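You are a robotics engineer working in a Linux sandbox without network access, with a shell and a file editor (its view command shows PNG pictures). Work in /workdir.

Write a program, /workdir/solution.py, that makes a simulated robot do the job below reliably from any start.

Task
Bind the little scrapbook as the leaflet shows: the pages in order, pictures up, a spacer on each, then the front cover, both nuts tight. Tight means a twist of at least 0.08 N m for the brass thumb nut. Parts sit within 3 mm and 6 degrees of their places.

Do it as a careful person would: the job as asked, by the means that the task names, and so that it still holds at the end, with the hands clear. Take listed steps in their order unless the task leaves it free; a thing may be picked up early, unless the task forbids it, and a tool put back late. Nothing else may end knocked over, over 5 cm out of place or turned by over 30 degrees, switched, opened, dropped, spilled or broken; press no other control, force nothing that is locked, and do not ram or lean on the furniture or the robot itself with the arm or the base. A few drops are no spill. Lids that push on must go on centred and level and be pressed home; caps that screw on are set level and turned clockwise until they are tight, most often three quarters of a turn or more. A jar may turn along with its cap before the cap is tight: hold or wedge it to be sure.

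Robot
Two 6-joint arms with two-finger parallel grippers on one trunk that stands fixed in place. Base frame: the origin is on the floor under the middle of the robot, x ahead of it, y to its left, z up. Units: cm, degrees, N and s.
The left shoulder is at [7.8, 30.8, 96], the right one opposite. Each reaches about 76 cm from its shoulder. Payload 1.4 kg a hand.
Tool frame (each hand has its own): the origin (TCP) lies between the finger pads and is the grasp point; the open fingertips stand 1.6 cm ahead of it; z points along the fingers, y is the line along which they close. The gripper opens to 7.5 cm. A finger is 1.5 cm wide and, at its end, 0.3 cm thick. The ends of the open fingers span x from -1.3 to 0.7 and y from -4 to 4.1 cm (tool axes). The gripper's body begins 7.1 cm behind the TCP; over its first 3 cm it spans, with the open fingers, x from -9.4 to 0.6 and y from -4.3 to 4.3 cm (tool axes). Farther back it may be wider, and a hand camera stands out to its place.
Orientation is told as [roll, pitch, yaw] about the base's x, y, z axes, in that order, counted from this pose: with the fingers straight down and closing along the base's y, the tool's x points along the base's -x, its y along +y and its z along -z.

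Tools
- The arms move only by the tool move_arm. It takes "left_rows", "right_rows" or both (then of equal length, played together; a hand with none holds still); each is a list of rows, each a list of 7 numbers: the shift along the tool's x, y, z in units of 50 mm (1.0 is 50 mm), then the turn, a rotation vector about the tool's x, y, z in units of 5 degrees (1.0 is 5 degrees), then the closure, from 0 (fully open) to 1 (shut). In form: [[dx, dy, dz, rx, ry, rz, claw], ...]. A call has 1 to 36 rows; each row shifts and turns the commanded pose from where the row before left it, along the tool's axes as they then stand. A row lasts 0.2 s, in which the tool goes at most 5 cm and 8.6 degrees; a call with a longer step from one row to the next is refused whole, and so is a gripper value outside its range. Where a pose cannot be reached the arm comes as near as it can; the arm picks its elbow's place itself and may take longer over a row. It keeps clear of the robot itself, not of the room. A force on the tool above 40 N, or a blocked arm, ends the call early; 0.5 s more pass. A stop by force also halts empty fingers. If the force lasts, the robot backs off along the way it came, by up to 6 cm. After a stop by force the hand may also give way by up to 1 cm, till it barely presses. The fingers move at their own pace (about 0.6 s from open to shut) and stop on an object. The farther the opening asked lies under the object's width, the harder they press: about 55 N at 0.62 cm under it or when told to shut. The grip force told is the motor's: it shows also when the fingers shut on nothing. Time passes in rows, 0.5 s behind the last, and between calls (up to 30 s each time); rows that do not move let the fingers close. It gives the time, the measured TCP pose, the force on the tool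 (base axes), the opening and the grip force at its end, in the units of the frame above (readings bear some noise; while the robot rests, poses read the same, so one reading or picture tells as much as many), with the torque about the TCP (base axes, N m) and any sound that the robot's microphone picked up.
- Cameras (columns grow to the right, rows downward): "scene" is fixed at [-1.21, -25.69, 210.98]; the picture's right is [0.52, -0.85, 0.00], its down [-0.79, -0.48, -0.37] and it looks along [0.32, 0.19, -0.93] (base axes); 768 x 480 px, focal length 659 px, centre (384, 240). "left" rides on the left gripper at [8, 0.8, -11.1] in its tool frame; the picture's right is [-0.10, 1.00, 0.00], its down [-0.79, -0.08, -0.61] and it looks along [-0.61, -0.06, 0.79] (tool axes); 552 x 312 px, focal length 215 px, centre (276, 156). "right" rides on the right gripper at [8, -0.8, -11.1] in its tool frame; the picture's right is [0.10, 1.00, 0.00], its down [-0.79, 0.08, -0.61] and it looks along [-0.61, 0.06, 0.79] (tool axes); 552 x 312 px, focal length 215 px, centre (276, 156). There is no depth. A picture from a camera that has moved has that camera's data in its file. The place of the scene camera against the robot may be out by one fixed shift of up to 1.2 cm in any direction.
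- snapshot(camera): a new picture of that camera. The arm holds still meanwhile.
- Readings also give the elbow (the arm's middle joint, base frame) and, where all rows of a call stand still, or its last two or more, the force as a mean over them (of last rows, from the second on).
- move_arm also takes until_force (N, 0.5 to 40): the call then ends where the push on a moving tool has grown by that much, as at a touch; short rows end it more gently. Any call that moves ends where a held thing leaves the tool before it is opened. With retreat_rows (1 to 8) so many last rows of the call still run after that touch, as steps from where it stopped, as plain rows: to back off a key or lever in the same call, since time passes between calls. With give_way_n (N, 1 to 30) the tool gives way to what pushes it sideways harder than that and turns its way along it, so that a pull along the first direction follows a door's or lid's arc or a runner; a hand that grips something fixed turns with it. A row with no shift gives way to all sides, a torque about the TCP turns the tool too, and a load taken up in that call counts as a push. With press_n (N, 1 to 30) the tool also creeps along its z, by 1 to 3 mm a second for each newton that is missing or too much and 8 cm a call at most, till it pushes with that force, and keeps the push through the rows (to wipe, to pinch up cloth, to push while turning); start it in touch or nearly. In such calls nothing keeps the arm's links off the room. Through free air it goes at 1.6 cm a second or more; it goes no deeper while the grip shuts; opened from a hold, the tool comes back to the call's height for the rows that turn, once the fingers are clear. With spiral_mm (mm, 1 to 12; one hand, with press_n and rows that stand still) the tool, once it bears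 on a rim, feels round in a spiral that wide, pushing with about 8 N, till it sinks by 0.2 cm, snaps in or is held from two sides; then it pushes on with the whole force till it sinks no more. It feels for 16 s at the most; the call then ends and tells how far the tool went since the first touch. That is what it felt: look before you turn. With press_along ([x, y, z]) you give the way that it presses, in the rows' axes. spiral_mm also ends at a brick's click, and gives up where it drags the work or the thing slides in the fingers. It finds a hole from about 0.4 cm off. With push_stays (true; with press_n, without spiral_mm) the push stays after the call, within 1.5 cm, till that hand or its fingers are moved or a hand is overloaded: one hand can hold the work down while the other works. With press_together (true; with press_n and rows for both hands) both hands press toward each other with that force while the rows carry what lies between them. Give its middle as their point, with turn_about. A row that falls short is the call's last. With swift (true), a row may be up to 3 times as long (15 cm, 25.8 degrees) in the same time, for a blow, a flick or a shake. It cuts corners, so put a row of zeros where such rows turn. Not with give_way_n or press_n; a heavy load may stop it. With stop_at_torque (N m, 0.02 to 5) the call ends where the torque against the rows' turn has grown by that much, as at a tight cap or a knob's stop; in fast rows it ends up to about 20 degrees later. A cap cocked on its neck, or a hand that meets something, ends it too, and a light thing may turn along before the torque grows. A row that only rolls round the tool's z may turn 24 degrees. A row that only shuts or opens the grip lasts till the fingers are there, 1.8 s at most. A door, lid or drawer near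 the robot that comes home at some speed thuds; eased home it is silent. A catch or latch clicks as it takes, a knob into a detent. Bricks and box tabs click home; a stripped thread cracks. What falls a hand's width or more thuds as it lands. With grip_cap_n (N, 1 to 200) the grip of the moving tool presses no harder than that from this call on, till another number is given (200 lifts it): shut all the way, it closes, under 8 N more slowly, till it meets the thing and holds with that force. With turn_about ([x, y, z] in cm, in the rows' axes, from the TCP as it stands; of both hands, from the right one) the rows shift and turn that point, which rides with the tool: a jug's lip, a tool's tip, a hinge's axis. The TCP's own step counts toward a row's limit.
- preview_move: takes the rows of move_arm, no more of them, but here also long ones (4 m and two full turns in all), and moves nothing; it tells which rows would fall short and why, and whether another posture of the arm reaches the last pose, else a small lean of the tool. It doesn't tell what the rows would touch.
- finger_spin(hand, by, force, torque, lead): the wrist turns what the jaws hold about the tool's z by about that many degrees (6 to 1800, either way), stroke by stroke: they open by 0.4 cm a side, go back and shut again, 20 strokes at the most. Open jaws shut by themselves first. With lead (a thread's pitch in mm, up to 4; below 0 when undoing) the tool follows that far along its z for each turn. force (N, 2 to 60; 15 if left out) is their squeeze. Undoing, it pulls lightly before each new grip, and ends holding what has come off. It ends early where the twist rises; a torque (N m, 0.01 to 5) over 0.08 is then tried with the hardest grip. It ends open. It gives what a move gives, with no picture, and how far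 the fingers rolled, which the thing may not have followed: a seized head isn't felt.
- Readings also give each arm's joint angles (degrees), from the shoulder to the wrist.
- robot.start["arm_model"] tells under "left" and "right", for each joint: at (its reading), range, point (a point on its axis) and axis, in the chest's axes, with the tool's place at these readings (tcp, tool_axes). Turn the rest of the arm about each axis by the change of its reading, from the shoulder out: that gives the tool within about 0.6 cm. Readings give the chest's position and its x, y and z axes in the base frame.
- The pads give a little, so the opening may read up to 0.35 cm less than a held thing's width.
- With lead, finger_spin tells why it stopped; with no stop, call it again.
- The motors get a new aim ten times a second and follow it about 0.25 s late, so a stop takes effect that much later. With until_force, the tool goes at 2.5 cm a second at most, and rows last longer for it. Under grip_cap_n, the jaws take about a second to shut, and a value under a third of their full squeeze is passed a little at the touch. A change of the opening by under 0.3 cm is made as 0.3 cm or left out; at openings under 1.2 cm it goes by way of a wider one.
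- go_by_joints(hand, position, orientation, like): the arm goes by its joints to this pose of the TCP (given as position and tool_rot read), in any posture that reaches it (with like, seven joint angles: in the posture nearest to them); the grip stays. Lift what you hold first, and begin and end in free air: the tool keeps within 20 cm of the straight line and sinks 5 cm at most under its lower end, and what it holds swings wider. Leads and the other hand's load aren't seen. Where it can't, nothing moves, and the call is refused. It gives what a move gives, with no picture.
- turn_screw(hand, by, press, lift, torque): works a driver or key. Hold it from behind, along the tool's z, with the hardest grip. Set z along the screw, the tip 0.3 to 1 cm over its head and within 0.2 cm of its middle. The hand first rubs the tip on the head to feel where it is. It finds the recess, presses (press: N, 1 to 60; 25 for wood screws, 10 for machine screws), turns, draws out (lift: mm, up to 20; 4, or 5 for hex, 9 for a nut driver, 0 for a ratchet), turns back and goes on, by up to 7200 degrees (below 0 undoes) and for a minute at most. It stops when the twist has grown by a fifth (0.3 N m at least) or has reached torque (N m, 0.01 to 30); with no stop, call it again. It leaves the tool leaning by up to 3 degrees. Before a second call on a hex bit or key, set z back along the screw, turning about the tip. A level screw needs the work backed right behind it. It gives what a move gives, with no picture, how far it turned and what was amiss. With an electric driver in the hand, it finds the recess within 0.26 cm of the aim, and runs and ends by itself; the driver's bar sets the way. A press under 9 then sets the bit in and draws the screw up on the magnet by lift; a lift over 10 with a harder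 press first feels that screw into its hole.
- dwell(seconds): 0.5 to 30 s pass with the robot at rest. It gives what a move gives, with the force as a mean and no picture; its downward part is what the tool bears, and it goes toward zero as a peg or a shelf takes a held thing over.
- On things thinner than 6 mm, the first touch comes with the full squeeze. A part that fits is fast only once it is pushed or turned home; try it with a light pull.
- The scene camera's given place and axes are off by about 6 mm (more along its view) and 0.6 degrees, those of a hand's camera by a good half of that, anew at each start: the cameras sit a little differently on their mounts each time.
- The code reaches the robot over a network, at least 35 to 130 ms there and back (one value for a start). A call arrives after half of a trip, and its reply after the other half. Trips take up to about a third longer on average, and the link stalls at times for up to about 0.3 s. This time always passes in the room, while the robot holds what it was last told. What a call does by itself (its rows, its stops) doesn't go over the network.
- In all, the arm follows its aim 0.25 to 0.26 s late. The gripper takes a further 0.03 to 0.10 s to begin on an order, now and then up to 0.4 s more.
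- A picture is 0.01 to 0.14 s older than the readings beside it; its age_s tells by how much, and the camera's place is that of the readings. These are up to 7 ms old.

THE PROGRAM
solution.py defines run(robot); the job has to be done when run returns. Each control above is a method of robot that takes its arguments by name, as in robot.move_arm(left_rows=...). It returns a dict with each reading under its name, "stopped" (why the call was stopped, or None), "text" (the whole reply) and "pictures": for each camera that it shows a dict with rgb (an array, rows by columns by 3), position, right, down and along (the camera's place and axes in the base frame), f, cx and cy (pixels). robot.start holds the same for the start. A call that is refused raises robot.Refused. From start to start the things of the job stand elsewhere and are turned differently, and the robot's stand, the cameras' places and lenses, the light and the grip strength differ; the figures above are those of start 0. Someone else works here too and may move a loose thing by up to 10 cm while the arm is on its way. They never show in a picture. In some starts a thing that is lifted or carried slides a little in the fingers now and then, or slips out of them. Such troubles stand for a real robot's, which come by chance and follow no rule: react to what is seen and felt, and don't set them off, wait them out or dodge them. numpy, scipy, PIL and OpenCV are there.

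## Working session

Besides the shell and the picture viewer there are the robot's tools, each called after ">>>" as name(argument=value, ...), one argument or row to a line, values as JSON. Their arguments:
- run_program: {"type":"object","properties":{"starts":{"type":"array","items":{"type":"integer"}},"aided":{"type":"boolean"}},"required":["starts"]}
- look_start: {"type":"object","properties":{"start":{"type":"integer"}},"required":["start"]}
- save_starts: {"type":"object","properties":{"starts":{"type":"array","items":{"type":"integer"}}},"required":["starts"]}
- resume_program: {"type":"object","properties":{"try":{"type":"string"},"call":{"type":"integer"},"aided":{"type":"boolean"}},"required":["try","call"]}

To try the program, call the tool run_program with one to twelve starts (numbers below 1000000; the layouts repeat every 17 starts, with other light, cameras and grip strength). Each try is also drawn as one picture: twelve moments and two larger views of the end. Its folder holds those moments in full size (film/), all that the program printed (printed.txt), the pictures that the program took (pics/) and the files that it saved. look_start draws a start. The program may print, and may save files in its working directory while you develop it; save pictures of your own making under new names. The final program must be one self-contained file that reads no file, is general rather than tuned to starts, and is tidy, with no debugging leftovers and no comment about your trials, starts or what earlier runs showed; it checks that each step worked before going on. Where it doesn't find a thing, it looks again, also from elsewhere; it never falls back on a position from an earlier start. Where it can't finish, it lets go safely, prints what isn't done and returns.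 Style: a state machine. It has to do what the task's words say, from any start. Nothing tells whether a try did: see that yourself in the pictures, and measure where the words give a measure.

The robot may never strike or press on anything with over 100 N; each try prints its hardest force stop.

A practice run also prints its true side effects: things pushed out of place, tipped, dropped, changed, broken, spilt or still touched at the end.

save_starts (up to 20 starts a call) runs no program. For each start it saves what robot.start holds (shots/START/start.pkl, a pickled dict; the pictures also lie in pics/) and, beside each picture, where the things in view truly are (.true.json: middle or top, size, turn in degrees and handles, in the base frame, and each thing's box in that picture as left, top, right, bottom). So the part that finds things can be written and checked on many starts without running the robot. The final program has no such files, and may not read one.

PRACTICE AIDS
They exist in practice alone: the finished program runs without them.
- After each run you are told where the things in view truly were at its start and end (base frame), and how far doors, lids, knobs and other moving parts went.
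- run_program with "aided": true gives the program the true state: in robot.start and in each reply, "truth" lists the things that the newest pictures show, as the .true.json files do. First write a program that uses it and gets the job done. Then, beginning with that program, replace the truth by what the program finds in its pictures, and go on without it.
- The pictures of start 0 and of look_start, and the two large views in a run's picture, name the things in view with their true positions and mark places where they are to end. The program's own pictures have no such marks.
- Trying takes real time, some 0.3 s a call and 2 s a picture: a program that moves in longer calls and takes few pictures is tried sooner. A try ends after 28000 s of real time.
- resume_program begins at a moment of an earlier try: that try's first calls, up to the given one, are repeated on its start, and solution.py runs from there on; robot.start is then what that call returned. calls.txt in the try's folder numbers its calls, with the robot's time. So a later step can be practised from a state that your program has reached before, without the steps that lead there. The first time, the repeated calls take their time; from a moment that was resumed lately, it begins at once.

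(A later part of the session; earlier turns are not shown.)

```bash
cd /workdir; cat src/f_scene.py
```

```text
# ---------------------------------------------------------------- scene

PAGES = ('blue', 'yellow', 'green', 'pink')
TABLE_ZONE, BOOK_ZONE = np.add(BOARD, (-12, 2, -14, 14)), (-8, 8, -15, 6)


class Part(Body):
    """A loose thing. Its frame rides with the board, a hand or the book, and with nothing while it is not found."""

    def __init__(self, name, shape, belief):
        super().__init__(name, shape, Frame(belief))
        self.level_known = self.bound = False

    @property
    def known(self):
        return self.frame.parent is not None

    @property
    def held(self):
        return isinstance(self.frame.parent, Arm)

    def loosen(self, shift, degrees):
        """Allows for a motion of the part: between the pads of a hand, on what it lies on, or freely."""
        if self.held:
            shares = (1, 0.1, 1), (0.15, 1, 0.15)
        else:
            shares = ((1, 1, 0), (0, 0, 1)) if self.level_known else (1, 1)
        self.frame.loosen(np.multiply(shift, shares[0]), np.multiply(degrees, shares[1]) * (0.2 if self.shape.round else 1))

    def forget(self):
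        self.frame.parent, self.level_known, self.bound = None, False, False
        self.shape = NUT if self.shape.round else self.shape


class Scene:
    """What is known of the arms and the things, and how pictures add to it."""

    def __init__(self, robot):
        self.belief, self.matches = Belief(), {}
        self.arms = [Arm(robot, self.belief, name) for name in ('left', 'right')]
        self.board, self.board_known = Frame(self.belief), False
        self.book = Frame(self.belief, self.board, deviations=spread((0.04, 0.04, 0.01), (0.1, 0.1, 0.4)))
        self.ground, self.cradle = Body('board', board_shape(), self.board), Body('cradle', cradle_shape(), self.board)
        self.back, self.rests = Body('back', back_shape(), self.book), Body('rests', rests_shape(), self.board)
        self.fixture = [self.ground, self.cradle, self.back, Body('posts', posts_shape(), self.book), self.rests]
        shapes = [(name + ' page', page_shape(COLOURS[name])) for name in PAGES]
        shapes += [('front cover', front_shape())] + [('spacer', spacer_shape())] * 4 + [('nut', NUT)] * 2
        self.parts = [Part(name, shape, self.belief) for name, shape in shapes]
        self.nuts = self.parts[-2:]

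    @property
    def bodies(self):
        return self.fixture + [part for part in self.parts if part.known]

    @property
    def covers(self):
        return [body for arm in self.arms for body in arm.covers()]

    @property
    def stack(self):
        return sorted((part for part in self.parts if part.bound and not part.shape.round), key=lambda part: part.frame.local[2, 3])

    @property
    def stack_top(self):
        return BACK_TOP + sum(part.shape.thickness for part in self.stack)

    def in_book(self, body):
        return inv(self.book.pose) @ body.pose

    def doubt(self, view, body):
        """By how many pixels a body may lie off in a view."""
        point = body.pose[:3, 3]
        motion = body.frame.motion(point) - view.camera.motion(point)
        return np.sqrt(np.trace(motion[:3] @ self.belief.cov @ motion[:3].T) / 2) * view.focus / np.linalg.norm(point - view.eye)

    def fit(self, view, wanted, reach, prior):
        """Moves the belief's mean to fit the wanted bodies' edges. Gives their matches and the new covariance."""
        belief = self.belief
        while True:
            view.follow()
            edges = measure_edges(view, self.bodies, self.covers, wanted, reach)
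            if not edges:
                return {}, belief.cov
            for tolerance in np.maximum(0.5, 0.6 * reach * 0.6 ** np.arange(4)):
                information, pull = map(sum, zip(*(group.equations(view, tolerance) for group in edges)))
                system = np.eye(len(prior)) + belief.cov @ information
                belief.mean = belief.mean + np.linalg.solve(system, belief.cov @ pull + prior - belief.mean)
                view.follow()
            if reach <= 2:
                cov = np.linalg.solve(system, belief.cov)
                return {group.body: group.match(view) for group in edges}, (cov + cov.T) / 2
            reach = max(2, round(reach / 2.2))

    def draws(self, count):
        return np.random.default_rng(0).multivariate_normal(self.belief.mean, self.belief.cov, count, method='eigh')

    def coarse_starts(self, view, count):
        """The likely values of the belief under which the models' colours fall best on the picture's."""
        pixels = view.grid(6)
        depth, colour, owner = view.cast(self.bodies + self.covers, pixels)
        use = np.isfinite(colour).all(1) & (owner < len(self.bodies))
        if not use.any():
            return []
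        points = view.eye + depth[use, None] * view.rays(pixels[use])
        _, kind, sizes = np.unique(colour[use], axis=0, return_inverse=True, return_counts=True)
        weights, expected = 1 / np.sqrt(sizes[kind.ravel()]), colour_features(colour[use])
        features = colour_features(cv2.blur(view.rgb, (3, 3)) / view.gain)
        draws, scores = self.draws(800), []
        for motion in (draws - self.belief.mean) @ (view.camera.motion(view.eye) - self.board.motion(view.eye)).T:
            spots = view.project(points, nudge(view.pose, motion))[0]
            column, row = np.clip(spots.round(), 0, view.size - 1).astype(int).T
            scores.append(weights @ np.exp(-0.5 * (((features[row, column] - expected) / (0.13, 0.15, 0.4)) ** 2).sum(1)))
        return draws[np.argsort(scores)[::-1][:count]]

    def best_fit(self, view, wanted, reach, starts):
        """Fits the wanted bodies from one start after the other, till they match: score, matches and state."""
        belief, prior = self.belief, self.belief.mean.copy()
        best, mostly_covered = (0, {}, belief.state), [self.rests, *self.stack[:-2]]
        for belief.mean in starts:
            matches, cov = self.fit(view, wanted, reach, prior)
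            telling = [match for body, match in matches.items() if match > GOOD_MATCH or body not in mostly_covered]
            if telling and np.mean(telling) > best[0]:
                best = np.mean(telling), matches, (belief.mean, cov)
            if best[0] > SURE_MATCH:
                break
        belief.mean = prior
        view.follow()
        return best

    def register(self, view, tries=5):
        """Fits all that is known to a view, and learns from the bodies that match. Tells whether it fitted."""
        belief, prior = self.belief, self.belief.mean.copy()
        view.follow()
        view.balance(self.bodies + self.covers)
        reach = int(np.clip(2.5 * self.doubt(view, self.ground), 3, 12))
        best = self.best_fit(view, self.bodies, reach, [prior])
        if best[0] < SURE_MATCH and tries:
            best = max(best, self.best_fit(view, self.bodies, 7, self.coarse_starts(view, tries)), key=lambda fit: fit[0])
        score, matches, (mean, cov) = best
        self.matches = matches if score > 0.45 else {}
        if self.matches:
            belief.mean = mean
            fitting = [body for body, match in self.matches.items() if match > body.shape.least_match]
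            belief.cov = self.fit(view, fitting, 2, prior)[1] if 0 < len(fitting) < len(self.matches) else cov
            view.balance(self.bodies + self.covers)
        view.follow()
        return bool(self.matches)

    def follow(self, view, body, loosen, enough):
        """Looks round a body's place for a better fit, in case that it has slid or tipped."""
        for shift, degrees in ((0.25, 4), (0.6, 12)):
            if self.matches.get(body, 1) > enough:
                break
            before = self.belief.state
            loosen(shift, degrees)
            match, _, state = self.best_fit(view, [body], 6, [self.belief.mean, *self.draws(4)])
            if match > max(GOOD_MATCH, self.matches[body] + 0.1):
                note('FOLLOWED', body.name, self.matches[body], match, state[0][body.frame.slot] - before[0][body.frame.slot])
                self.belief.state, self.matches[body] = state, match
            else:
                self.belief.state = before
            view.follow()

    def sees(self, part):
        return part.known and self.matches.get(part, 0) > part.shape.least_match

    def look(self, arm, focus=None):
        """Takes a picture and learns from it, most of all about one part."""
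        view = arm.photograph()
        self.book.loosen((0.01, 0.01, 0), (0, 0, 0.1))
        for part in self.parts:
            if not part.bound:
                part.loosen(0.01, 0.6 if part.held else 0.08)
        if not self.register(view):
            raise Setback('a picture shows nothing that is known')
        if focus and focus.known and focus.shape is not CROWN:
            self.follow(view, focus, focus.loosen, GOOD_MATCH if focus.held else SURE_MATCH)
        for part in self.parts:
            if self.sees(part) and not part.level_known and part.frame.parent is self.board:
                self.set_level(part)
        return view

    def shake_book(self):
        """Allows for the book having moved in its cradle, and the parts on their posts."""
        self.book.loosen((0.03, 0.03, 0), (0, 0, 0.5))
        for part in self.stack:
            part.frame.loosen((0.02, 0.02, 0.005), (0, 0, 0.5))

    def find_fingers(self, arm, view):
        """Learns from the open fingers' outline how the camera sits on the hand."""
        before = self.belief.state
        matches, cov = self.fit(view, arm.fingers + [self.ground], 6, before[0])
        arm.fingers_found = min(matches.get(finger, 0) for finger in arm.fingers) > GOOD_MATCH
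        self.belief.state = (self.belief.mean, cov) if arm.fingers_found else before
        view.follow()

    def set_level(self, part):
        """Takes in that a part lies flat on a rest, the board or the table, once that is plain."""
        place, height = part.frame.local, part.frame.slot.start + 2
        level = min(REST_LEVEL, BOARD_LEVEL, TABLE_LEVEL, key=lambda level: abs(level - place[2, 3]))
        if self.belief.cov[height, height] < 0.12 ** 2 and abs(level - place[2, 3]) < 0.2 and tilt(place) < 3:
            part.frame.anchor = pose(turn(Z, heading(place)), place[:3, 3])
            self.belief.mean[part.frame.slot] = change_between(part.frame.anchor, place)
            self.belief.tell(height, level - place[2, 3], 0.02)
            for index in (height + 1, height + 2):
                self.belief.tell(index, 0, np.radians(0.3))
            part.level_known = True

    def hider(self, view, bodies, twins=()):
        """A test for the points, given as pixels and depths, that bodies or hands hide or that lie over a twin."""
        pixels = np.stack(np.meshgrid(*(np.arange(1, size, 3) for size in view.size)), -1)
        depth, _, owner = view.cast([*twins, *bodies, *self.covers], pixels)
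        depth[(owner >= 0) & (owner < len(twins))] = 0
        depth = cv2.erode(np.minimum(depth, 1e3).reshape(pixels.shape[:2]), np.ones((2, 2)))
        return lambda pixels, far: depth[(pixels[:, 1] // 3).astype(int), (pixels[:, 0] // 3).astype(int)] < far - 0.1

    def find_board(self, view):
        """Looks for the back cover's white sheet on the green board."""
        features = colour_features(view.rgb)
        green = (features[..., :2] < 0.03).all(2) & (features[..., :2].sum(2) < -0.22)
        green &= view.rgb[..., 1] > np.percentile(view.rgb[..., 1], 20)
        if green.mean() < 0.04:
            return view
        view.gain = np.median(view.rgb[green], axis=0) / COLOURS['board']
        before = self.belief.state
        plane = pose(at=(0, 0, BOOK_HEIGHT + BACK_TOP))
        for guess in sum(colour_guesses(view, self.back.shape, plane, (20, 80, -50, 50), self.hider(view, []), 3), []):
            self.board.put(None, raised(guess, -BACK_TOP), spread((2, 2, 0.1), (0, 0, 6)))
            if self.register(view, tries=0) and min(self.matches.get(body, 0) for body in self.fixture[:3]) > GOOD_MATCH:
                self.board_known = True
                break
            self.belief.state = before
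        return view

    def orient(self, view, nut):
        """Turns a nut's frame over if the face that the camera sees belies it: only the bottom has a hole."""
        eye = unit(apply(inv(nut.pose), view.eye) - nut.shape.middle)
        if abs(eye[2]) < 0.4:
            return
        middle = (NUT_HEIGHT if eye[2] > 0 else 0.05) * Z
        inner, outer = (view.sample(view.project(apply(nut.pose, ring(middle, radius, 12)[None, :, :3]))[0]).sum(2)
                        for radius in (0.08, 0.52))
        note('face', eye[2], inner.mean() / np.median(outer), inner.mean() / np.percentile(outer, 20))
        if (inner.mean() < 0.6 * np.percentile(outer, 20)) == (eye[2] > 0):
            about = pose(at=nut.shape.middle)
            nut.frame.put(nut.frame.parent, nut.frame.local @ about @ pose(turn(X, 180)) @ inv(about), spread(0.05, 1))
            raise Setback('the nut lies the other way round')

    def review(self, view):
        """In an overview, follows the book and the loose parts, and forgets the parts that are gone from their place."""
        top = [self.back, *(part for part in self.stack if part.shape.long)][-1]
        self.follow(view, top, self.book.loosen, GOOD_MATCH)
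        for part in self.parts:
            if part.known and not part.bound and part in self.matches and np.linalg.norm(part.middle - view.eye) < 42:
                self.follow(view, part, part.loosen, GOOD_MATCH)
                if self.matches[part] < FAIR_MATCH:
                    note('GONE', part.name, self.matches[part], part.frame.local)
                    part.forget()

    def places_by_colour(self, view, part, level, zone):
        """Lists of level poses on the board's frame, a list for each spot that has the part's colour."""
        rise = 0.6 * part.shape.high[2]
        twins = [other for other in self.parts if other.known and other.name == part.name]
        hidden = self.hider(view, self.bodies[1:], twins)
        guesses = colour_guesses(view, part.shape, raised(self.board.pose, level + rise), zone, hidden, 3)
        return [[raised(inv(self.board.pose) @ guess, -rise) for guess in ways] for ways in guesses]

    def search(self, view, part):
        """Looks in a view for a part that lies level on its rests, the board or the table."""
        level, deviations = (BOARD_LEVEL, (1, 1, 0)) if part.shape.round else (REST_LEVEL - 0.2, (4, 4, 8))
        return any(self.try_places(view, part, self.board, places, spread((0.8, 0.8, 0.6), deviations), SURE_MATCH)
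                   for places in self.places_by_colour(view, part, level, TABLE_ZONE))

    def search_posts(self, view, part):
        """Looks in a view for a part that sits on the posts, at any height."""
        heights = np.arange(self.stack_top, POST_TOP + 0.15, 0.3)
        if part.shape.round:
            part.shape, places = CROWN, [pose(at=foot + height * Z) for foot in HOLES for height in heights]
            return self.try_places(view, part, self.book, places, spread((0.05, 0.05, 0.1), (1, 1, 0)), GOOD_MATCH)
        places = [pose(rotation(sag * (height - self.stack_top) / 10 * X), height * Z)
                  for height in heights for sag in range(1 + part.shape.long)]
        return self.try_places(view, part, self.book, places, spread((0.1, 0.1, 0.2), (4, 4, 2)), SURE_MATCH)

    def search_fallen(self, view, part):
        """Looks in a view for a part that lies tipped in any way, on the board or on the book."""
        for level, zone in ((REST_LEVEL - 0.4, TABLE_ZONE), (self.stack_top + 0.3, BOOK_ZONE)):
            for places in self.places_by_colour(view, part, level, zone):
                about = pose(at=part.shape.middle)
                places = [place @ about @ pose(tip) @ inv(about) for place in places for tip in part.shape.tips]
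                if self.try_places(view, part, self.board, places, spread(0.8, 10), GOOD_MATCH):
                    return True
        return False

    def try_places(self, view, part, parent, places, deviations, least):
        """Fits a part from each of some places and keeps the best fit, if it is good enough."""
        before, results = self.belief.state, []
        for place in places:
            part.frame.put(parent, place, deviations)
            matches, cov = self.fit(view, [part], 5, self.belief.mean.copy())
            match = matches.get(part, 0)
            results.append((match * (match > least and self.plausible(view, part)), place, (self.belief.mean, cov)))
            self.belief.state = before
        match, part.frame.anchor, state = max(results, key=lambda result: result[0])
        if match > least:
            self.belief.state, self.matches[part] = state, match
            note('FOUND', part.name, match, self.in_book(part), len(places))
        else:
            part.forget()
        view.follow()
        return part.known

    def plausible(self, view, part):
        """Whether a fitted part lies where a part can lie, apart from its twins, and has its colour in the picture."""
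        height = (part.middle - self.board.pose[:3, 3])[2]
        if not TABLE_LEVEL - 0.4 < height < POST_TOP + 1.2 or any(
                other is not part and other.known and other.name == part.name
                and np.linalg.norm(other.middle - part.middle) < 1.2 for other in self.parts if not other.bound or other.shape.round):
            return False
        corners = view.project(apply(part.pose, part.shape.bounds.corners))[0]
        pixels = view.grid(2)
        pixels = pixels[((pixels > corners.min(0)) & (pixels < corners.max(0))).all(1)]
        _, colour, owner = view.cast([part] + [body for body in self.bodies if body is not part] + self.covers, pixels)
        column, row = pixels[(owner == 0) & (colour == part.shape.colour).all(1)].T
        return len(row) > 3 and colour_likeness(view.rgb[row, column] / view.gain, part.shape).mean() > 0.25
```

```bash
cd /workdir; cat src/g_plan.py
```

```text
# ---------------------------------------------------------------- planning

PAD = np.array([(x, 0, z) for x in np.arange(-2.2, 0.71, 0.05) for z in np.arange(0, 1.69, 0.04)
                if z < 1.95 - x and z < 2.2 + 1.05 * x])
FINGER = np.array([(x, y * (0.3 + 0.16 * (1.68 - z)), z) for y in (0, 1) for z in (1.68, 1.25, 0.5, -0.3, -1.2, -2.4, -4.5)
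                   for x in np.linspace(max(z - 2.18, -7), min(1.95 - z, 0.7), int(3.8 - z))])
BODY = np.array([(x, y, z) for y in (-1, 0, 1) for x, y, z in (
    (9.7, 2.2 * y, -9.8), (11.2, 2.2 * y, -11.8), (6.3, 2.2 * y, -12.4), (-9.4, 5 * y, -7.1), (-5, 5 * y, -7.1),
    (0.8, 6 * y, -7.1), (-8.5, 4 * y, -16), (0, 4 * y, -16))])
TRAVEL_HEIGHT = BOOK_HEIGHT + POST_TOP + 4.5
NUT_OPENING, LONGEST_SWEEP = 3.0, 180
SPARE_SPOTS = ((-10.5, -6), (-10.5, -1), (-10.5, -11), (0, -33), (-13.5, 20))
LEANS = range(-40, 41, 4)

Grip = collections.namedtuple('Grip', 'arm hold width opening')


def hand_turn(side, lean):
    """Fingers down, turned by side about the upright, and leant so that the camera goes down."""
    return turn(Z, side) @ turn(Y, -lean) @ FINGERS_DOWN


def grip_pose(side, lean, tip_level, touch_level):
    """The tool over an origin, with the fingertips at one level and the pads' middle upright over it at another."""
    rot = hand_turn(side, lean)
    pad = PAD @ rot.T
    lift = tip_level - pad[:, 2].min()
    middle = pad[np.abs(pad[:, 2] + lift - touch_level) < 0.1].mean(0)
    return pose(rot, (-middle[0], -middle[1], lift))


def nut_grip(lean):
    return grip_pose(0, lean, 0.4, 0.8)


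def cheapest(options, further):
    """The least total cost and its option. Options come with a first cost; further gives the rest for one of them."""
    best = np.inf, None
    for cost, option in sorted(options, key=lambda pair: pair[0]):
        if cost >= best[0]:
            break
        best = min(best, (cost + further(option), option), key=lambda pair: pair[0])
    return best


class Obstacles:
    """Boxes round what the hands must keep off: the things, the board, and the room beyond the board."""

    def __init__(self, scene, spare=None):
        boxes = [(body.pose, solid.corners) for body in scene.bodies if body is not spare for solid in body.shape.solids]
        boxes += [(scene.board.pose, np.array(corners)) for corners in (
            [(BOARD[1] + 1.5, -60, -5), (60, 60, 25)], [(-10, BOARD[3] + 13, -5), (60, 90, 12)])]
        self.into = np.array([inv(place) for place, _ in boxes])
        self.low, self.high = (np.array([pick(corners, axis=0) for _, corners in boxes]) for pick in (np.min, np.max))

    def distance(self, points):
        local = points @ self.into[:, :3, :3].swapaxes(1, 2) + self.into[:, None, :3, 3]
        return np.maximum(self.low[:, None] - local, local - self.high[:, None]).max(2).min(0)

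    def clear(self, tool, opening):
        """Whether the hand stays clear at a pose. The fingertips may come nearest."""
        fingers = np.vstack([(FINGER + opening / 2 * Y) * (1, side, 1) for side in (-1, 1)])
        margins = np.r_[np.clip(0.3 * (1.0 - fingers[:, 2]), 0.07, 0.4), np.full(len(BODY), 0.8)]
        return (self.distance(apply(tool, np.vstack([fingers, BODY]))) > margins).all()

    def ease(self, arm, tools, opening=OPEN):
        """The least joint room over some poses; below zero if one of them can't be taken."""
        room = min(arm.room(tool) for tool in tools)
        return room if room < 0 or all(self.clear(tool, opening) for tool in tools) else -1


def strain(room, least=3):
    return np.inf if room < least else max(0, 12 - room) ** 2 / 12


def over_posts(pitch, roll):
    """A flat part's pose in the book's axes, its lower hole at no height, its far end raised by pitch."""
    return pose(turn(X, -pitch) @ turn(Y, roll), (0, 0, HOLES[1, 0] * abs(np.sin(np.radians(roll)))))


def plan_threading(scene, obstacles, arm, part, hold, least=3):
    """The cheapest way to carry a flat part down the posts: the cost, and the part's pose at no height."""
    def further(course):
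        tools = [scene.book.pose @ raised(course, height) @ hold for height in (POST_TOP + 0.6, scene.stack_top + 0.8)]
        return strain(obstacles.ease(arm, tools), least)

    ways = itertools.product((1, 4, 7), (0, -3, 3, -6, 6, -8, 8), (0,) if part.shape.long else (0, 180))
    return cheapest([((pitch / 4) ** 2 + (roll / 3) ** 2, over_posts(pitch, roll) @ pose(turn(Z, half)))
                     for pitch, roll, half in ways], further)


def plan_view(scene, arm, target, distance):
    """A pose from which the arm's camera has a point in the clear part of its picture, or None."""
    toward, obstacles = target - arm.shoulder, Obstacles(scene)
    facing, best = np.degrees(np.arctan2(toward[1], toward[0])), (np.inf, None)
    for side, lean in itertools.product((0, -25, 25, -50, 50), (5, 15, 25, 35)):
        rot = hand_turn(facing + side, lean)
        tool = pose(rot, target - rot @ (arm.camera.anchor[:3, 3] + distance * unit(np.array([-0.36, 0, 0.93]))))
        room = obstacles.ease(arm, [tool]) if scene.board_known else arm.room(tool)
        best = min(best, (strain(room) + (side / 40) ** 2 + (lean / 20) ** 2, tool), key=lambda plan: plan[0])
    return best[1]


def plan_sweep(scene, obstacles, arm, post, hold, least=5):
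    """The headings, first and last, through which the arm can turn a nut clockwise on a post."""
    sides = range(170, -171, -10)
    tools = ([scene.book.pose @ pose(turn(Z, side), post + height * Z) @ hold for height in (POST_TOP + 0.4, POST_TOP - 0.65)]
             for side in sides)
    free = [obstacles.ease(arm, pair, NUT_OPENING) >= least for pair in tools]
    runs = [[side for side, _ in run] for good, run in itertools.groupby(zip(sides, free), key=lambda pair: pair[1]) if good]
    run = max(runs, key=len, default=[0])
    spare = max(0, run[0] - run[-1] - LONGEST_SWEEP) / 2
    return run[0] - spare, run[-1] + spare


def sweep_cost(sweep, lean):
    first, last = sweep
    return np.inf if first - last < 30 else 1000 / (first - last) + (lean / 25) ** 2


def plan_strokes(scene, nut, post):
    """The grip and sweep with which a nut on a post is screwed down in the fewest strokes."""
    obstacles = Obstacles(scene, nut)
    sweeps = {(arm, lean): plan_sweep(scene, obstacles, arm, post, nut_grip(lean))
              for arm, lean in itertools.product(scene.arms, range(5, 41, 5))}
    cost, way = cheapest([(way[0].name == 'left', way) for way in sweeps], lambda way: sweep_cost(sweeps[way], way[1]))
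    if cost == np.inf:
        raise Setback('no hand can turn the nut')
    return Grip(way[0], nut_grip(way[1]), 2 * NUT_RADIUS, NUT_OPENING), sweeps[way]


def plan_squaring(scene):
    """The grip, told in the book's axes, that closes on both covers at the middle of their long sides."""
    obstacles, width = Obstacles(scene), 2 * scene.back.shape.high[0]
    options = [((lean / 20) ** 2, Grip(arm, pose(at=-6 * Y) @ grip_pose(side, lean, 0.5, 1.5), width, OPEN))
               for arm, side, lean in itertools.product(scene.arms, (-90, 90), LEANS)]
    return cheapest(options, lambda grip: strain(obstacles.ease(
        grip.arm, [scene.book.pose @ raised(grip.hold, height) for height in (0, 3)])))[1]


def grip_lines(part, any_line):
    """Where the fingers can close on a part: cost, a point at the part's underside, direction, width and thickness."""
    shape, place, width = part.shape, part.pose, 2 * part.shape.high[0]
    if shape.round:
        axis = place[:3, 2]
        ways = [turn(Z, side) @ X for side in range(0, 180, 15)] if abs(axis[2]) > 0.9 else [Z]
        return [(0, part.middle, unit(np.cross(axis, way)), width, 0) for way in ways]
    lines = [(0, place[:3, 3], place[:3, 0], width, shape.thickness)]
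    if any_line and shape.long:
        lines += [(0, apply(place, along * Y), place[:3, 0], width, shape.high[2]) for along in (-2.5, -5, -8)]
    elif any_line:
        lines += [(3, place[:3, 3], place[:3, 1], 2 * shape.high[1], shape.thickness)]
    return lines + [(cost + 1, point - abs(way[2]) * width / 2 * Z, unit(way * (1, 1, 0)), width * np.hypot(*way[:2]), thickness)
                    for cost, point, way, width, thickness in lines if any_line and abs(way[2]) > 0.08]


def grips(scene, obstacles, part, leans, any_line):
    """The grips that can be taken on a part, each with its cost and lean."""
    for cost, point, way, width, thickness in grip_lines(part, any_line):
        if abs(way[2]) > 0.6:
            continue
        across = unit(np.cross(Z, way))
        axes = pose(np.c_[way, across, np.cross(way, across)], point)
        openings = (min(OPEN, width + 2.4), width + 1)
        sizes = list(itertools.product(np.arange(-0.12, thickness - 0.02, 0.11), openings))
        for arm, side, lean in itertools.product(scene.arms, (-90, 90), leans):
            tool = axes @ grip_pose(side, lean, 0, 0.35)
            room = min(arm.room(tool), arm.room(raised(tool, 1.5)))
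            for tip, opening in sizes if room > 3 else ():
                if all(obstacles.clear(raised(tool, tip + height), opening) for height in (0, 1.5)):
                    yield (cost + strain(room) + 6 * tip + 2 * (opening < openings[0]) + 1, lean,
                           Grip(arm, inv(part.pose) @ raised(tool, tip), width, opening))
                    break


def plan_flat_grip(scene, part):
    """The grip with which a flat part is best taken straight to the posts; the camera should face their near side."""
    obstacles = Obstacles(scene, part)
    options = [(cost + ((lean - 8) / 10) ** 2 + 6 * part.shape.long * (grip.hold[1, 0] < 0), grip)
               for cost, lean, grip in grips(scene, obstacles, part, LEANS, False)]
    return cheapest(options, lambda grip: plan_threading(scene, obstacles, grip.arm, part, grip.hold)[0])[1]


def plan_nut_grip(scene, nut, post):
    """The grip with which an upright nut is best taken straight to a post."""
    if tilt(nut.pose) > 10:
        return None
    obstacles = Obstacles(scene, nut)
    turning = functools.cache(lambda arm, lean: 0.3 * sweep_cost(plan_sweep(scene, obstacles, arm, post, nut_grip(lean)), 3 * lean))
    options = [(cost + ((heading(nut.pose @ grip.hold @ pose(FINGERS_DOWN)) - 30) / 60) ** 2, (grip, lean))
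               for cost, lean, grip in grips(scene, obstacles, nut, range(0, 41, 5), False)]
    cost, way = cheapest(options, lambda way: turning(way[0].arm, way[1]))
    return way and way[0]


def plan_set_down(scene, obstacles, part, grip):
    """The cheapest way to set a held part down, level and the right way round if it can be: cost and the tool's pose."""
    shape, options = part.shape, []
    corners = np.vstack([solid.corners for solid in shape.solids])
    outline = np.array(list(itertools.product(*(np.linspace(low - 0.5, high + 0.5, int(high - low) + 3)
                                                for low, high in zip(shape.low[:2], shape.high[:2])), [0])))
    for side, lean in itertools.product(range(-150, 181, 30), LEANS):
        rot = hand_turn(side, lean) @ grip.hold[:3, :3].T
        slope, askew = tilt(rot), abs(heading(rot)) * (not shape.round)
        if not shape.round and not shape.long:
            slope, askew = min(slope, 180 - slope), min(askew, 180 - askew)
        cost, rise = (slope + askew) / 8 + (lean / 40) ** 2, 0.1 - (corners @ rot[2]).min()
        options += [(cost + 3 + 0.1 * index, pose(rot, (*(spot - rot[:2] @ shape.middle), BOARD_LEVEL + rise)))
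                    for index, spot in enumerate(SPARE_SPOTS)]
        if slope < 5 and askew < 5 and not shape.round:
            options += [(cost, pose(rot, (*spot, REST_LEVEL + rise))) for spot in (LONG_RESTS if shape.long else SHORT_RESTS)]

    def further(place):
        tool = scene.board.pose @ raised(place, 0.1) @ grip.hold
        cost = strain(obstacles.ease(grip.arm, [tool, raised(tool, 2)], grip.width + 1.4))
        floor = apply(place, outline) * (1, 1, 0) + (apply(place, corners)[:, 2].min() + 0.25) * Z
        return cost if cost < np.inf and obstacles.distance(apply(scene.board.pose, floor)).min() > 0.3 else np.inf

    cost, place = cheapest(options, further)
    return cost, place if place is None else scene.board.pose @ place @ grip.hold


def plan_relay_grip(scene, part):
    """The grip with which a part that lies badly is best set down anew. A forward lean lets the camera see a nut's face."""
    obstacles = Obstacles(scene, part)
    options = [(cost + (lean / 40) ** 2 + 2 * (lean < 0), grip) for cost, lean, grip in grips(scene, obstacles, part, LEANS[::2], True)]
    best_turn = lambda grip: min(tilt(hand_turn(0, lean) @ grip.hold[:3, :3].T) for lean in LEANS) / 8 * part.shape.round
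    options = sorted([(cost + best_turn(grip), grip) for cost, grip in options], key=lambda pair: pair[0])[:25]
    return cheapest(options, lambda grip: plan_set_down(scene, obstacles, part, grip)[0] - best_turn(grip))[1]
```

```bash
cd /workdir; cat src/h_job.py
```

```text
# ---------------------------------------------------------------- the job

ORDER = [name for colour in PAGES for name in (colour + ' page', 'spacer')]
ORDER += ['front cover', 'squaring', 'nut', 'nut', 'retightening', 'squaring']
TABLE_SPOTS = ((47, 6), (47, -12), (38, 15), (56, 0), (38, -25))
BOARD_SPOTS = ((-3, 18), (-3, -14), (-3, -33))
OUTER_SPOTS = ((-14, -8), (6, 2), (4, -24), (-14, -32), (2, -46), (-14, 20), (4, 30), (-14, -48))
SQUARING_SQUEEZE, FLAT_SQUEEZE, NUT_SQUEEZE, TIGHT_TWIST = 8, 14, 40, 0.15
MOST_SETBACKS, MOST_STROKES = 14, 90


def note(*words):
    pass


class Job:
    """The state machine: each state does one step, checks it and names the next state."""

    def __init__(self, robot):
        self.robot, self.scene = robot, Scene(robot)
        self.todo, self.setbacks, self.chance = list(ORDER), 0, np.random.default_rng(0)
        self.part = self.arm = self.grip = self.after_pick = self.last_place = self.course = self.sweep = None
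        self.turned = self.strokes = self.firm_strokes = 0
        self.state = self.start

    def run(self):
        while self.state:
            note('STATE', self.state.__name__, self.part and self.part.name)
            try:
                self.state = self.state()
            except (Setback, self.robot.Refused) as setback:
                note('SETBACK', setback)
                self.setbacks += 1
                if self.setbacks == MOST_SETBACKS:
                    print(f'Giving up: {setback}.')
                self.state = self.recover if self.setbacks < MOST_SETBACKS + 3 else None
        print('Not done: ' + ', '.join(self.todo) if self.todo else 'The scrapbook is bound.')

    # ---- looking

    def look(self):
        """Looks with the working hand, and tells whether the part at hand is seen."""
        self.scene.look(self.arm, self.part)
        return self.part is None or self.scene.sees(self.part)

    def expect(self, where):
        if not self.look():
            raise Setback(f'the {self.part.name} is not seen {where}')

    def scan(self, spot, distance=32):
        """Looks at a spot for all that is not found yet; after setbacks, from other sides too."""
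        scene = self.scene
        spot = spot + self.chance.uniform(-1, 1, 3) * (1, 1, 0) * min(self.setbacks // 2 * 2, 6)
        arms = sorted(scene.arms, key=lambda arm: np.linalg.norm(spot - arm.shoulder), reverse=self.setbacks % 4 == 3)
        views = [(arm, tool) for arm in arms if (tool := plan_view(scene, arm, spot, distance)) is not None]
        if not views:
            return
        arm, tool = views[0]
        self.use(arm)
        arm.travel(tool, TRAVEL_HEIGHT, OPEN)
        view = scene.look(arm) if scene.board_known else scene.find_board(arm.photograph())
        if not scene.board_known:
            return
        if not arm.fingers_found:
            scene.find_fingers(arm, view)
        scene.review(view)
        if self.part and not self.part.known:
            any(search(view, self.part) for search in (scene.search_posts, scene.search, scene.search_fallen))
        for part in scene.parts:
            if not part.known:
                scene.search(view, part)
        note('scan', arm.fingers_found, [part.name for part in scene.parts if not part.known])

    @property
    def post(self):
        """The foot of the post for the nut at hand: the one that it sits on, or else the farther free one."""
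        if self.part.frame.parent is self.scene.book:
            return HOLES[int(self.part.frame.local[0, 3] > 0)]
        return HOLES[int(not any(nut.bound and nut.frame.local[0, 3] > 0 for nut in self.scene.nuts))]

    def holes(self):
        """How far the holes of the part at hand miss their posts sideways, and the heights of the lower and the upper one."""
        place = self.scene.in_book(self.part)
        if self.part.shape.round:
            offsets = place[None, :3, 3] - self.post
        else:
            offsets = np.array(sorted(apply(place, HOLES), key=lambda hole: hole[0])) - HOLES
        note('holes', offsets.mean(0), offsets[:, 2].max() - offsets[:, 2].min(), self.scene.matches.get(self.part), self.arm.reply[self.arm.name + '_contact_force'][2])
        return np.hypot(*offsets[:, :2].T).max(), offsets[:, 2].min(), offsets[:, 2].max()

    def seated(self):
        miss, _, high = self.holes()
        return miss < 0.3 and high < self.scene.stack_top + 0.22 and tilt(self.scene.in_book(self.part)) < 4

    def threaded(self):
        """Whether the nut at hand is where its thread catches."""
        miss, low, _ = self.holes()
        return miss < 0.22 and low < POST_TOP + 0.08

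    # ---- moving

    def park(self, arm):
        side = np.sign(arm.shoulder[1])
        arm.travel(pose(hand_turn(0, 10), (30, 37 * side, 94)), TRAVEL_HEIGHT + 3)

    def use(self, arm):
        if self.arm not in (None, arm):
            self.park(self.arm)
        self.arm = arm

    def take(self, grip):
        if grip is None:
            raise Setback(f'no hand can reach for the {self.todo[0]}')
        self.use(grip.arm)
        self.grip = grip

    def lift(self, height=2.6):
        self.arm.shift(height * np.eye(6)[2], 4)

    def come_over(self, tool, height, opening=None):
        self.arm.travel(self.arm.within_reach(raised(tool, height)), TRAVEL_HEIGHT, opening)
        self.arm.confirm_aim()

    def come_down(self, frame, hold, hover, tolerance):
        """Lines the hand up over a pose that is told against a frame, then lowers it there."""
        arm = self.arm
        for _ in range(5):
            arm.approach(raised(frame.pose @ hold, hover))
            self.expect('under the hand')
            miss = change_between(arm.pose, raised(frame.pose @ hold, hover))[:3]
            note('hover', miss, self.scene.matches.get(self.part))
            if np.linalg.norm(miss) < tolerance:
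                break
        for _ in range(3):
            self.lift(change_between(arm.pose, frame.pose @ hold)[2])
            self.expect('at the hand')
            miss = change_between(arm.pose, frame.pose @ hold)[:3]
            note('down', miss, self.scene.matches.get(self.part))
            if miss[2] > -0.15:
                break
        if np.linalg.norm(miss) > 0.5:
            raise Setback('the hand does not come down where it should')

    def tool_for(self, height):
        """The tool's pose that has the held part on its course over the posts, at a height."""
        return self.scene.book.pose @ raised(self.course, height) @ inv(self.part.frame.local)

    def plan_course(self):
        scene, hold, obstacles = self.scene, inv(self.part.frame.local), Obstacles(self.scene, self.part)
        if self.part.shape.round:
            ahead = pose(turn(Z, -heading(hold @ pose(FINGERS_DOWN))))
            self.sweep = plan_sweep(scene, obstacles, self.arm, self.post, ahead @ hold, 3)
            cost, self.course = sweep_cost(self.sweep, 0), pose(turn(Z, self.sweep[0]), self.post) @ ahead
        else:
            cost, self.course = plan_threading(scene, obstacles, self.arm, self.part, hold, 0)
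        note('course', cost, self.course, self.sweep)
        if cost == np.inf:
            raise Setback(f'the posts are out of reach with this grip on the {self.part.name}')

    def align(self, clearance):
        """Brings the held part to a clearance over the posts. Gives its holes' miss sideways and their true clearance."""
        self.arm.approach(self.tool_for(POST_TOP + clearance))
        self.expect('in the hand')
        miss, low, _ = self.holes()
        return miss, low - POST_TOP

    def push_down(self, depth):
        note('push', depth)
        self.lift(-depth)
        self.part.loosen(0.02, 2)
        self.look()

    def twist(self, degrees):
        """Turns the hand clockwise about the post, pressing lightly. Tells whether the twist rose."""
        arm, axis, start = self.arm, pose(at=apply(self.scene.book.pose, self.post)), self.arm.pose
        angles = np.linspace(0, degrees, int(abs(degrees) / 7.5) + 2)[1:]
        firm = False
        try:
            arm.glide([raised(axis @ pose(turn(Z, -angle)) @ inv(axis) @ start, -0.7) for angle in angles],
                      grip=NUT_SQUEEZE, stop_at_torque=TIGHT_TWIST)
        except Stopped:
            firm = 'torque' in (arm.reply['stopped'] or '')
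            if not firm:
                raise
        if abs(arm.width - 2 * NUT_RADIUS) > 0.3:
            raise Setback('the fingers do not hold the nut')
        self.turned = (heading(start @ inv(arm.pose)) - degrees / 2 + 180) % 360 - 180 + degrees / 2
        note('twist', self.turned, arm.width, firm, arm.reply[arm.name + '_wrist_torque'][2])
        return firm

    def grip_for(self, side, height=0.0):
        """The tool's pose round the nut on its post."""
        return self.scene.book.pose @ pose(turn(Z, side), self.post + (self.part.frame.local[2, 3] + height) * Z) @ self.grip.hold

    def done(self):
        self.todo.pop(0)
        self.part, self.last_place, self.setbacks = None, None, 0
        self.strokes = self.firm_strokes = 0
        return self.choose

    # ---- states: finding and taking a part

    def start(self):
        for arm in self.scene.arms:
            arm.confirm_aim()
            self.park(arm)
        return self.survey

    def survey(self):
        for spot in TABLE_SPOTS:
            if not self.scene.board_known:
                self.scan(np.array([*spot, BOOK_HEIGHT]))
        if not self.scene.board_known:
            raise Setback('the book is not found')
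        for spot in BOARD_SPOTS:
            self.scan(apply(self.scene.board.pose, (*spot, 0)))
        return self.choose

    def choose(self):
        scene = self.scene
        if not self.todo:
            return self.finish
        if self.todo[0] == 'squaring':
            return self.square
        if self.part is None and self.todo[0] == 'retightening':
            self.part, self.firm_strokes = max(scene.nuts, key=lambda nut: nut.frame.local[0, 3]), 1
        elif self.part is None:
            self.part = min((part for part in scene.parts if part.name == self.todo[0] and not part.bound),
                            key=lambda part: np.linalg.norm(part.frame.local[:2, 3]) if part.known else np.inf)
        part = self.part
        if not part.known:
            return self.find
        self.last_place = part.middle
        if part.frame.parent is scene.book and (part.shape.round or self.seated()):
            return self.reach_nut if part.shape.round else self.check_seat
        grip = plan_nut_grip(scene, part, self.post) if part.shape.round else plan_flat_grip(scene, part)
        self.after_pick = self.carry if grip else self.set_down
        self.take(grip or plan_relay_grip(scene, part))
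        note('grip', self.arm.name, self.after_pick.__name__, self.grip.hold, self.grip.width, self.grip.opening)
        return self.pick

    def find(self):
        """Looks where the part at hand was last, and then farther and farther round."""
        board, book = self.scene.board.pose, apply(self.scene.book.pose, -3 * Y)
        spots = [book] + [apply(board, (*spot, 0)) for spot in BOARD_SPOTS + OUTER_SPOTS]
        last = book if self.last_place is None else np.r_[self.last_place[:2], BOOK_HEIGHT]
        for index, spot in enumerate([last] + sorted(spots, key=lambda spot: np.linalg.norm(spot - last))):
            self.scan(spot, 32 if index else 26)
            if self.part is None or self.part.known:
                return self.choose
        raise Setback(f'the {self.part.name} is not found')

    def pick(self):
        scene, arm, part, grip = self.scene, self.arm, self.part, self.grip
        self.come_over(part.pose @ grip.hold, 4, grip.opening)
        view = scene.look(arm, part)
        if not scene.sees(part):
            raise Setback(f'the {part.name} is not where it was')
        if part.shape.round:
            scene.orient(view, part)
        self.come_down(part.frame, grip.hold, 1.3, 0.16 if part.shape.round else 0.22)
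        arm.grip(NUT_SQUEEZE if part.shape.round else FLAT_SQUEEZE)
        closing = np.abs(part.frame.parent.pose[:3, :3].T @ arm.pose[:3, 1])
        part.frame.loosen(0.15 * closing + (0.02, 0.02, 0), 0 if part.shape.round else (0.5, 0.5, 2))
        self.look()
        note('shut', arm.width, arm.reply[arm.name + '_finger_force'], part.frame.local, scene.matches.get(part))
        if abs(arm.width - grip.width) > 0.4:
            raise Setback(f'the fingers did not close on the {part.name}')
        part.frame.hand_to(arm)
        part.level_known = False
        self.lift()
        self.expect('in the hand')
        note('lifted', arm.width, inv(part.frame.local) @ inv(grip.hold), scene.matches.get(part))
        return self.after_pick

    def set_down(self):
        """Lays the held part on a free place, to take it anew. A nut is turned toward upright on the way."""
        scene, arm, part = self.scene, self.arm, self.part
        grip = self.grip._replace(hold=inv(part.frame.local))
        cost, tool = plan_set_down(scene, Obstacles(scene, part), part, grip)
        if tool is None:
            raise Setback(f'there is no place for the {part.name}')
        hold = inv(scene.board.pose) @ tool
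        note('set down', cost, hold @ inv(grip.hold))
        self.come_over(tool, 2)
        for _ in range(2):
            arm.approach(raised(scene.board.pose @ hold, 0.6))
            self.look()
        self.lift(change_between(arm.pose, scene.board.pose @ hold)[2])
        arm.release(min(grip.width + 1.4, OPEN))
        self.last_place = part.middle
        part.forget()
        self.lift()
        self.setbacks += 1
        return self.find if self.setbacks < MOST_SETBACKS else self.finish

    def carry(self):
        self.plan_course()
        self.come_over(self.tool_for(POST_TOP), 2)
        if self.part.shape.round:
            self.part.shape = CROWN
        self.expect('in the hand')
        self.plan_course()
        return self.set_nut if self.part.shape.round else self.thread

    # ---- states: flat parts

    def thread(self):
        for attempt in range(16):
            miss, clearance = self.align(0.35)
            if miss > 0.08 + 0.01 * min(attempt, 6) or not 0.03 < clearance < 0.6:
                continue
            self.push_down(clearance + 0.9)
            miss, low, high = self.holes()
            if miss < 0.2 and high > POST_TOP - 0.35 and (low < POST_TOP - 0.15 or low > POST_TOP + 0.1):
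                self.push_down(0.6)
                miss, low, high = self.holes()
            if miss < 0.3 and high < POST_TOP - 0.2:
                return self.lower
        raise Setback(f'the {self.part.name} does not go on the posts')

    def lower(self):
        scene, part = self.scene, self.part
        gap = self.holes()[1] - scene.stack_top - 0.6
        if gap > 0.3:
            self.push_down(gap)
            self.holes()
        self.arm.release(OPEN)
        half = 180 * round(heading(self.course) / 180)
        part.frame.put(scene.book, pose(turn(Z, half), scene.stack_top * Z), spread((0.05, 0.05, 0.08), 1))
        self.lift()
        return self.check_seat

    def check_seat(self):
        scene, part = self.scene, self.part
        self.last_place = part.middle
        scene.shake_book()
        if not self.look() or not self.seated():
            part.forget()
            raise Setback(f'the {part.name} does not lie on the stack')
        place = part.frame.local
        note('released', place, scene.matches.get(part))
        part.frame.put(scene.book, pose(turn(Z, heading(place)), (*place[:2, 3], scene.stack_top)), spread(0.03, (0.3, 0.3, 0.6)))
        part.bound = True
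        return self.done()

    def square(self):
        """The holes leave the pages some play: a light pinch on both covers lines them all up."""
        scene = self.scene
        self.take(plan_squaring(scene))
        self.come_over(scene.book.pose @ self.grip.hold, 4, OPEN)
        self.look()
        self.come_down(scene.book, self.grip.hold, 2.6, 0.25)
        for _ in range(3):
            self.arm.grip(SQUARING_SQUEEZE)
            width = self.arm.width
            note('pinch', width)
            self.arm.release(OPEN)
            if width < self.grip.width + 0.3:
                break
            self.lift(0.3)
        self.lift(4)
        for part in scene.stack:
            part.frame.put(scene.book, pose(turn(Z, 180 * round(heading(part.frame.local) / 180)), part.frame.local[2, 3] * Z),
                           spread((0.04, 0.04, 0.03), (0.3, 0.3, 0.6)))
        scene.shake_book()
        self.look()
        note('squared', scene.book.local, scene.stack[-1].frame.local, scene.matches.get(scene.stack[-1]))
        if abs(width - self.grip.width) > 0.3 or not scene.sees(scene.stack[-1]):
            raise Setback('the stack is not squared')
        return self.done()

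    # ---- states: nuts

    def set_nut(self):
        """The thread catches as soon as the nut meets the post; lifting it after that would lift the book."""
        for attempt in range(16):
            miss, clearance = self.align(0.6)
            if not self.threaded() and (miss > 0.06 + 0.01 * min(attempt, 6) or clearance > 0.8):
                continue
            for _ in range(3):
                self.push_down(POST_TOP + clearance - THREAD_START + 0.6)
                miss, low, _ = self.holes()
                if self.threaded():
                    return self.start_thread
                if miss > 0.22:
                    break
                clearance = 0
        raise Setback('the nut does not come over its post')

    def start_thread(self):
        nut, post = self.part, self.post
        self.twist(self.sweep[0] - self.sweep[1])
        self.look()
        if self.holes()[0] > 0.25:
            self.twist(-self.turned)
            raise Setback('the nut has not caught its thread')
        self.arm.release(NUT_OPENING)
        nut.frame.put(self.scene.book, pose(at=post + THREAD_START * Z), spread((0.02, 0.02, 0.05), (1, 1, 0)))
        self.lift()
        return self.reach_nut

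    def reach_nut(self):
        scene, nut = self.scene, self.part
        nut.bound, self.last_place = True, nut.middle
        scene.shake_book()
        grip, self.sweep = plan_strokes(scene, nut, self.post)
        self.take(grip)
        note('strokes', self.arm.name, self.sweep, tilt(grip.hold @ pose(FINGERS_DOWN)), nut.frame.local)
        self.come_over(self.grip_for(self.sweep[0] - 30), 2, NUT_OPENING)
        if not self.look():
            nut.forget()
            raise Setback('the nut is not on its post')
        self.arm.approach(self.grip_for(self.sweep[0] - 30, 1.2))
        return self.regrip

    def regrip(self):
        arm, first = self.arm, self.sweep[0]
        for attempt in range(4):
            now = heading(inv(self.scene.book.pose) @ arm.pose @ inv(self.grip.hold))
            back = [first - 10, first - 20] * int(now > first - 20)
            sides = np.r_[back, np.linspace(min(now, first - 20), first, int(max(first - now, 20) / 7.5) + 2)[1:]]
            arm.glide([self.grip_for(side, 0.3 * min(1, (first - side) / 25)) for side in sides])
            arm.learn_droop(self.grip_for(first))
            self.look()
            miss = change_between(self.grip_for(first), arm.pose)[:3]
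            note('back', miss, self.part.frame.local[:3, 3], self.scene.matches.get(self.part))
            if np.hypot(*miss[:2]) < 0.18 + 0.07 * attempt and abs(miss[2]) < 0.22 + 0.03 * attempt:
                return self.stroke
        raise Setback('the fingers do not come round the nut')

    def stroke(self):
        arm, nut = self.arm, self.part
        firm = self.twist(self.sweep[0] - self.sweep[1])
        arm.release(NUT_OPENING)
        arm.confirm_aim(after_rows=120)
        self.strokes += 1
        self.firm_strokes = 0 if not firm else 1 if self.turned > 30 else self.firm_strokes + 1
        nut.frame.anchor = raised(nut.frame.anchor, -THREAD_PITCH * self.turned / 360)
        nut.frame.loosen((0, 0, 0.01), 0)
        self.scene.shake_book()
        if self.firm_strokes >= 2:
            return self.check_tight
        if self.strokes > MOST_STROKES:
            raise Setback('the nut does not come tight')
        return self.regrip

    def check_tight(self):
        self.lift()
        self.part.frame.loosen((0, 0, 0.1), 0)
        self.expect('on its post')
        note('tight', self.strokes)
        if self.holes()[1] > self.scene.stack_top + 0.25:
            raise Setback('the nut is firm but not down on the cover')
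        return self.done()

    # ---- states: ending and recovering

    def finish(self):
        if self.arm:
            self.park(self.arm)

    def recover(self):
        """Gets the hand into free air. A part that it still holds is tried again or set down; one that is gone is sought."""
        arm, part, giving_up = self.arm, self.part, self.setbacks >= MOST_SETBACKS
        if arm is None:
            return None if giving_up else self.start
        if (part and part.held and arm.opening == 0 and abs(arm.width - self.grip.width) < 0.4
                and not (part.shape.round and self.threaded()) and self.setbacks <= MOST_SETBACKS):
            arm.rise(TRAVEL_HEIGHT)
            return self.after_pick if self.setbacks % 2 and not giving_up and self.look() else self.set_down
        if part and part.held:
            self.last_place = part.middle
            part.forget()
        arm.play([arm.joints + arm.droop], [arm.opening or min(arm.width + 1.4, OPEN)])
        arm.rise(TRAVEL_HEIGHT)
        return self.finish if giving_up else self.find if self.scene.board_known else self.survey


def run(robot):
    Job(robot).run()
```

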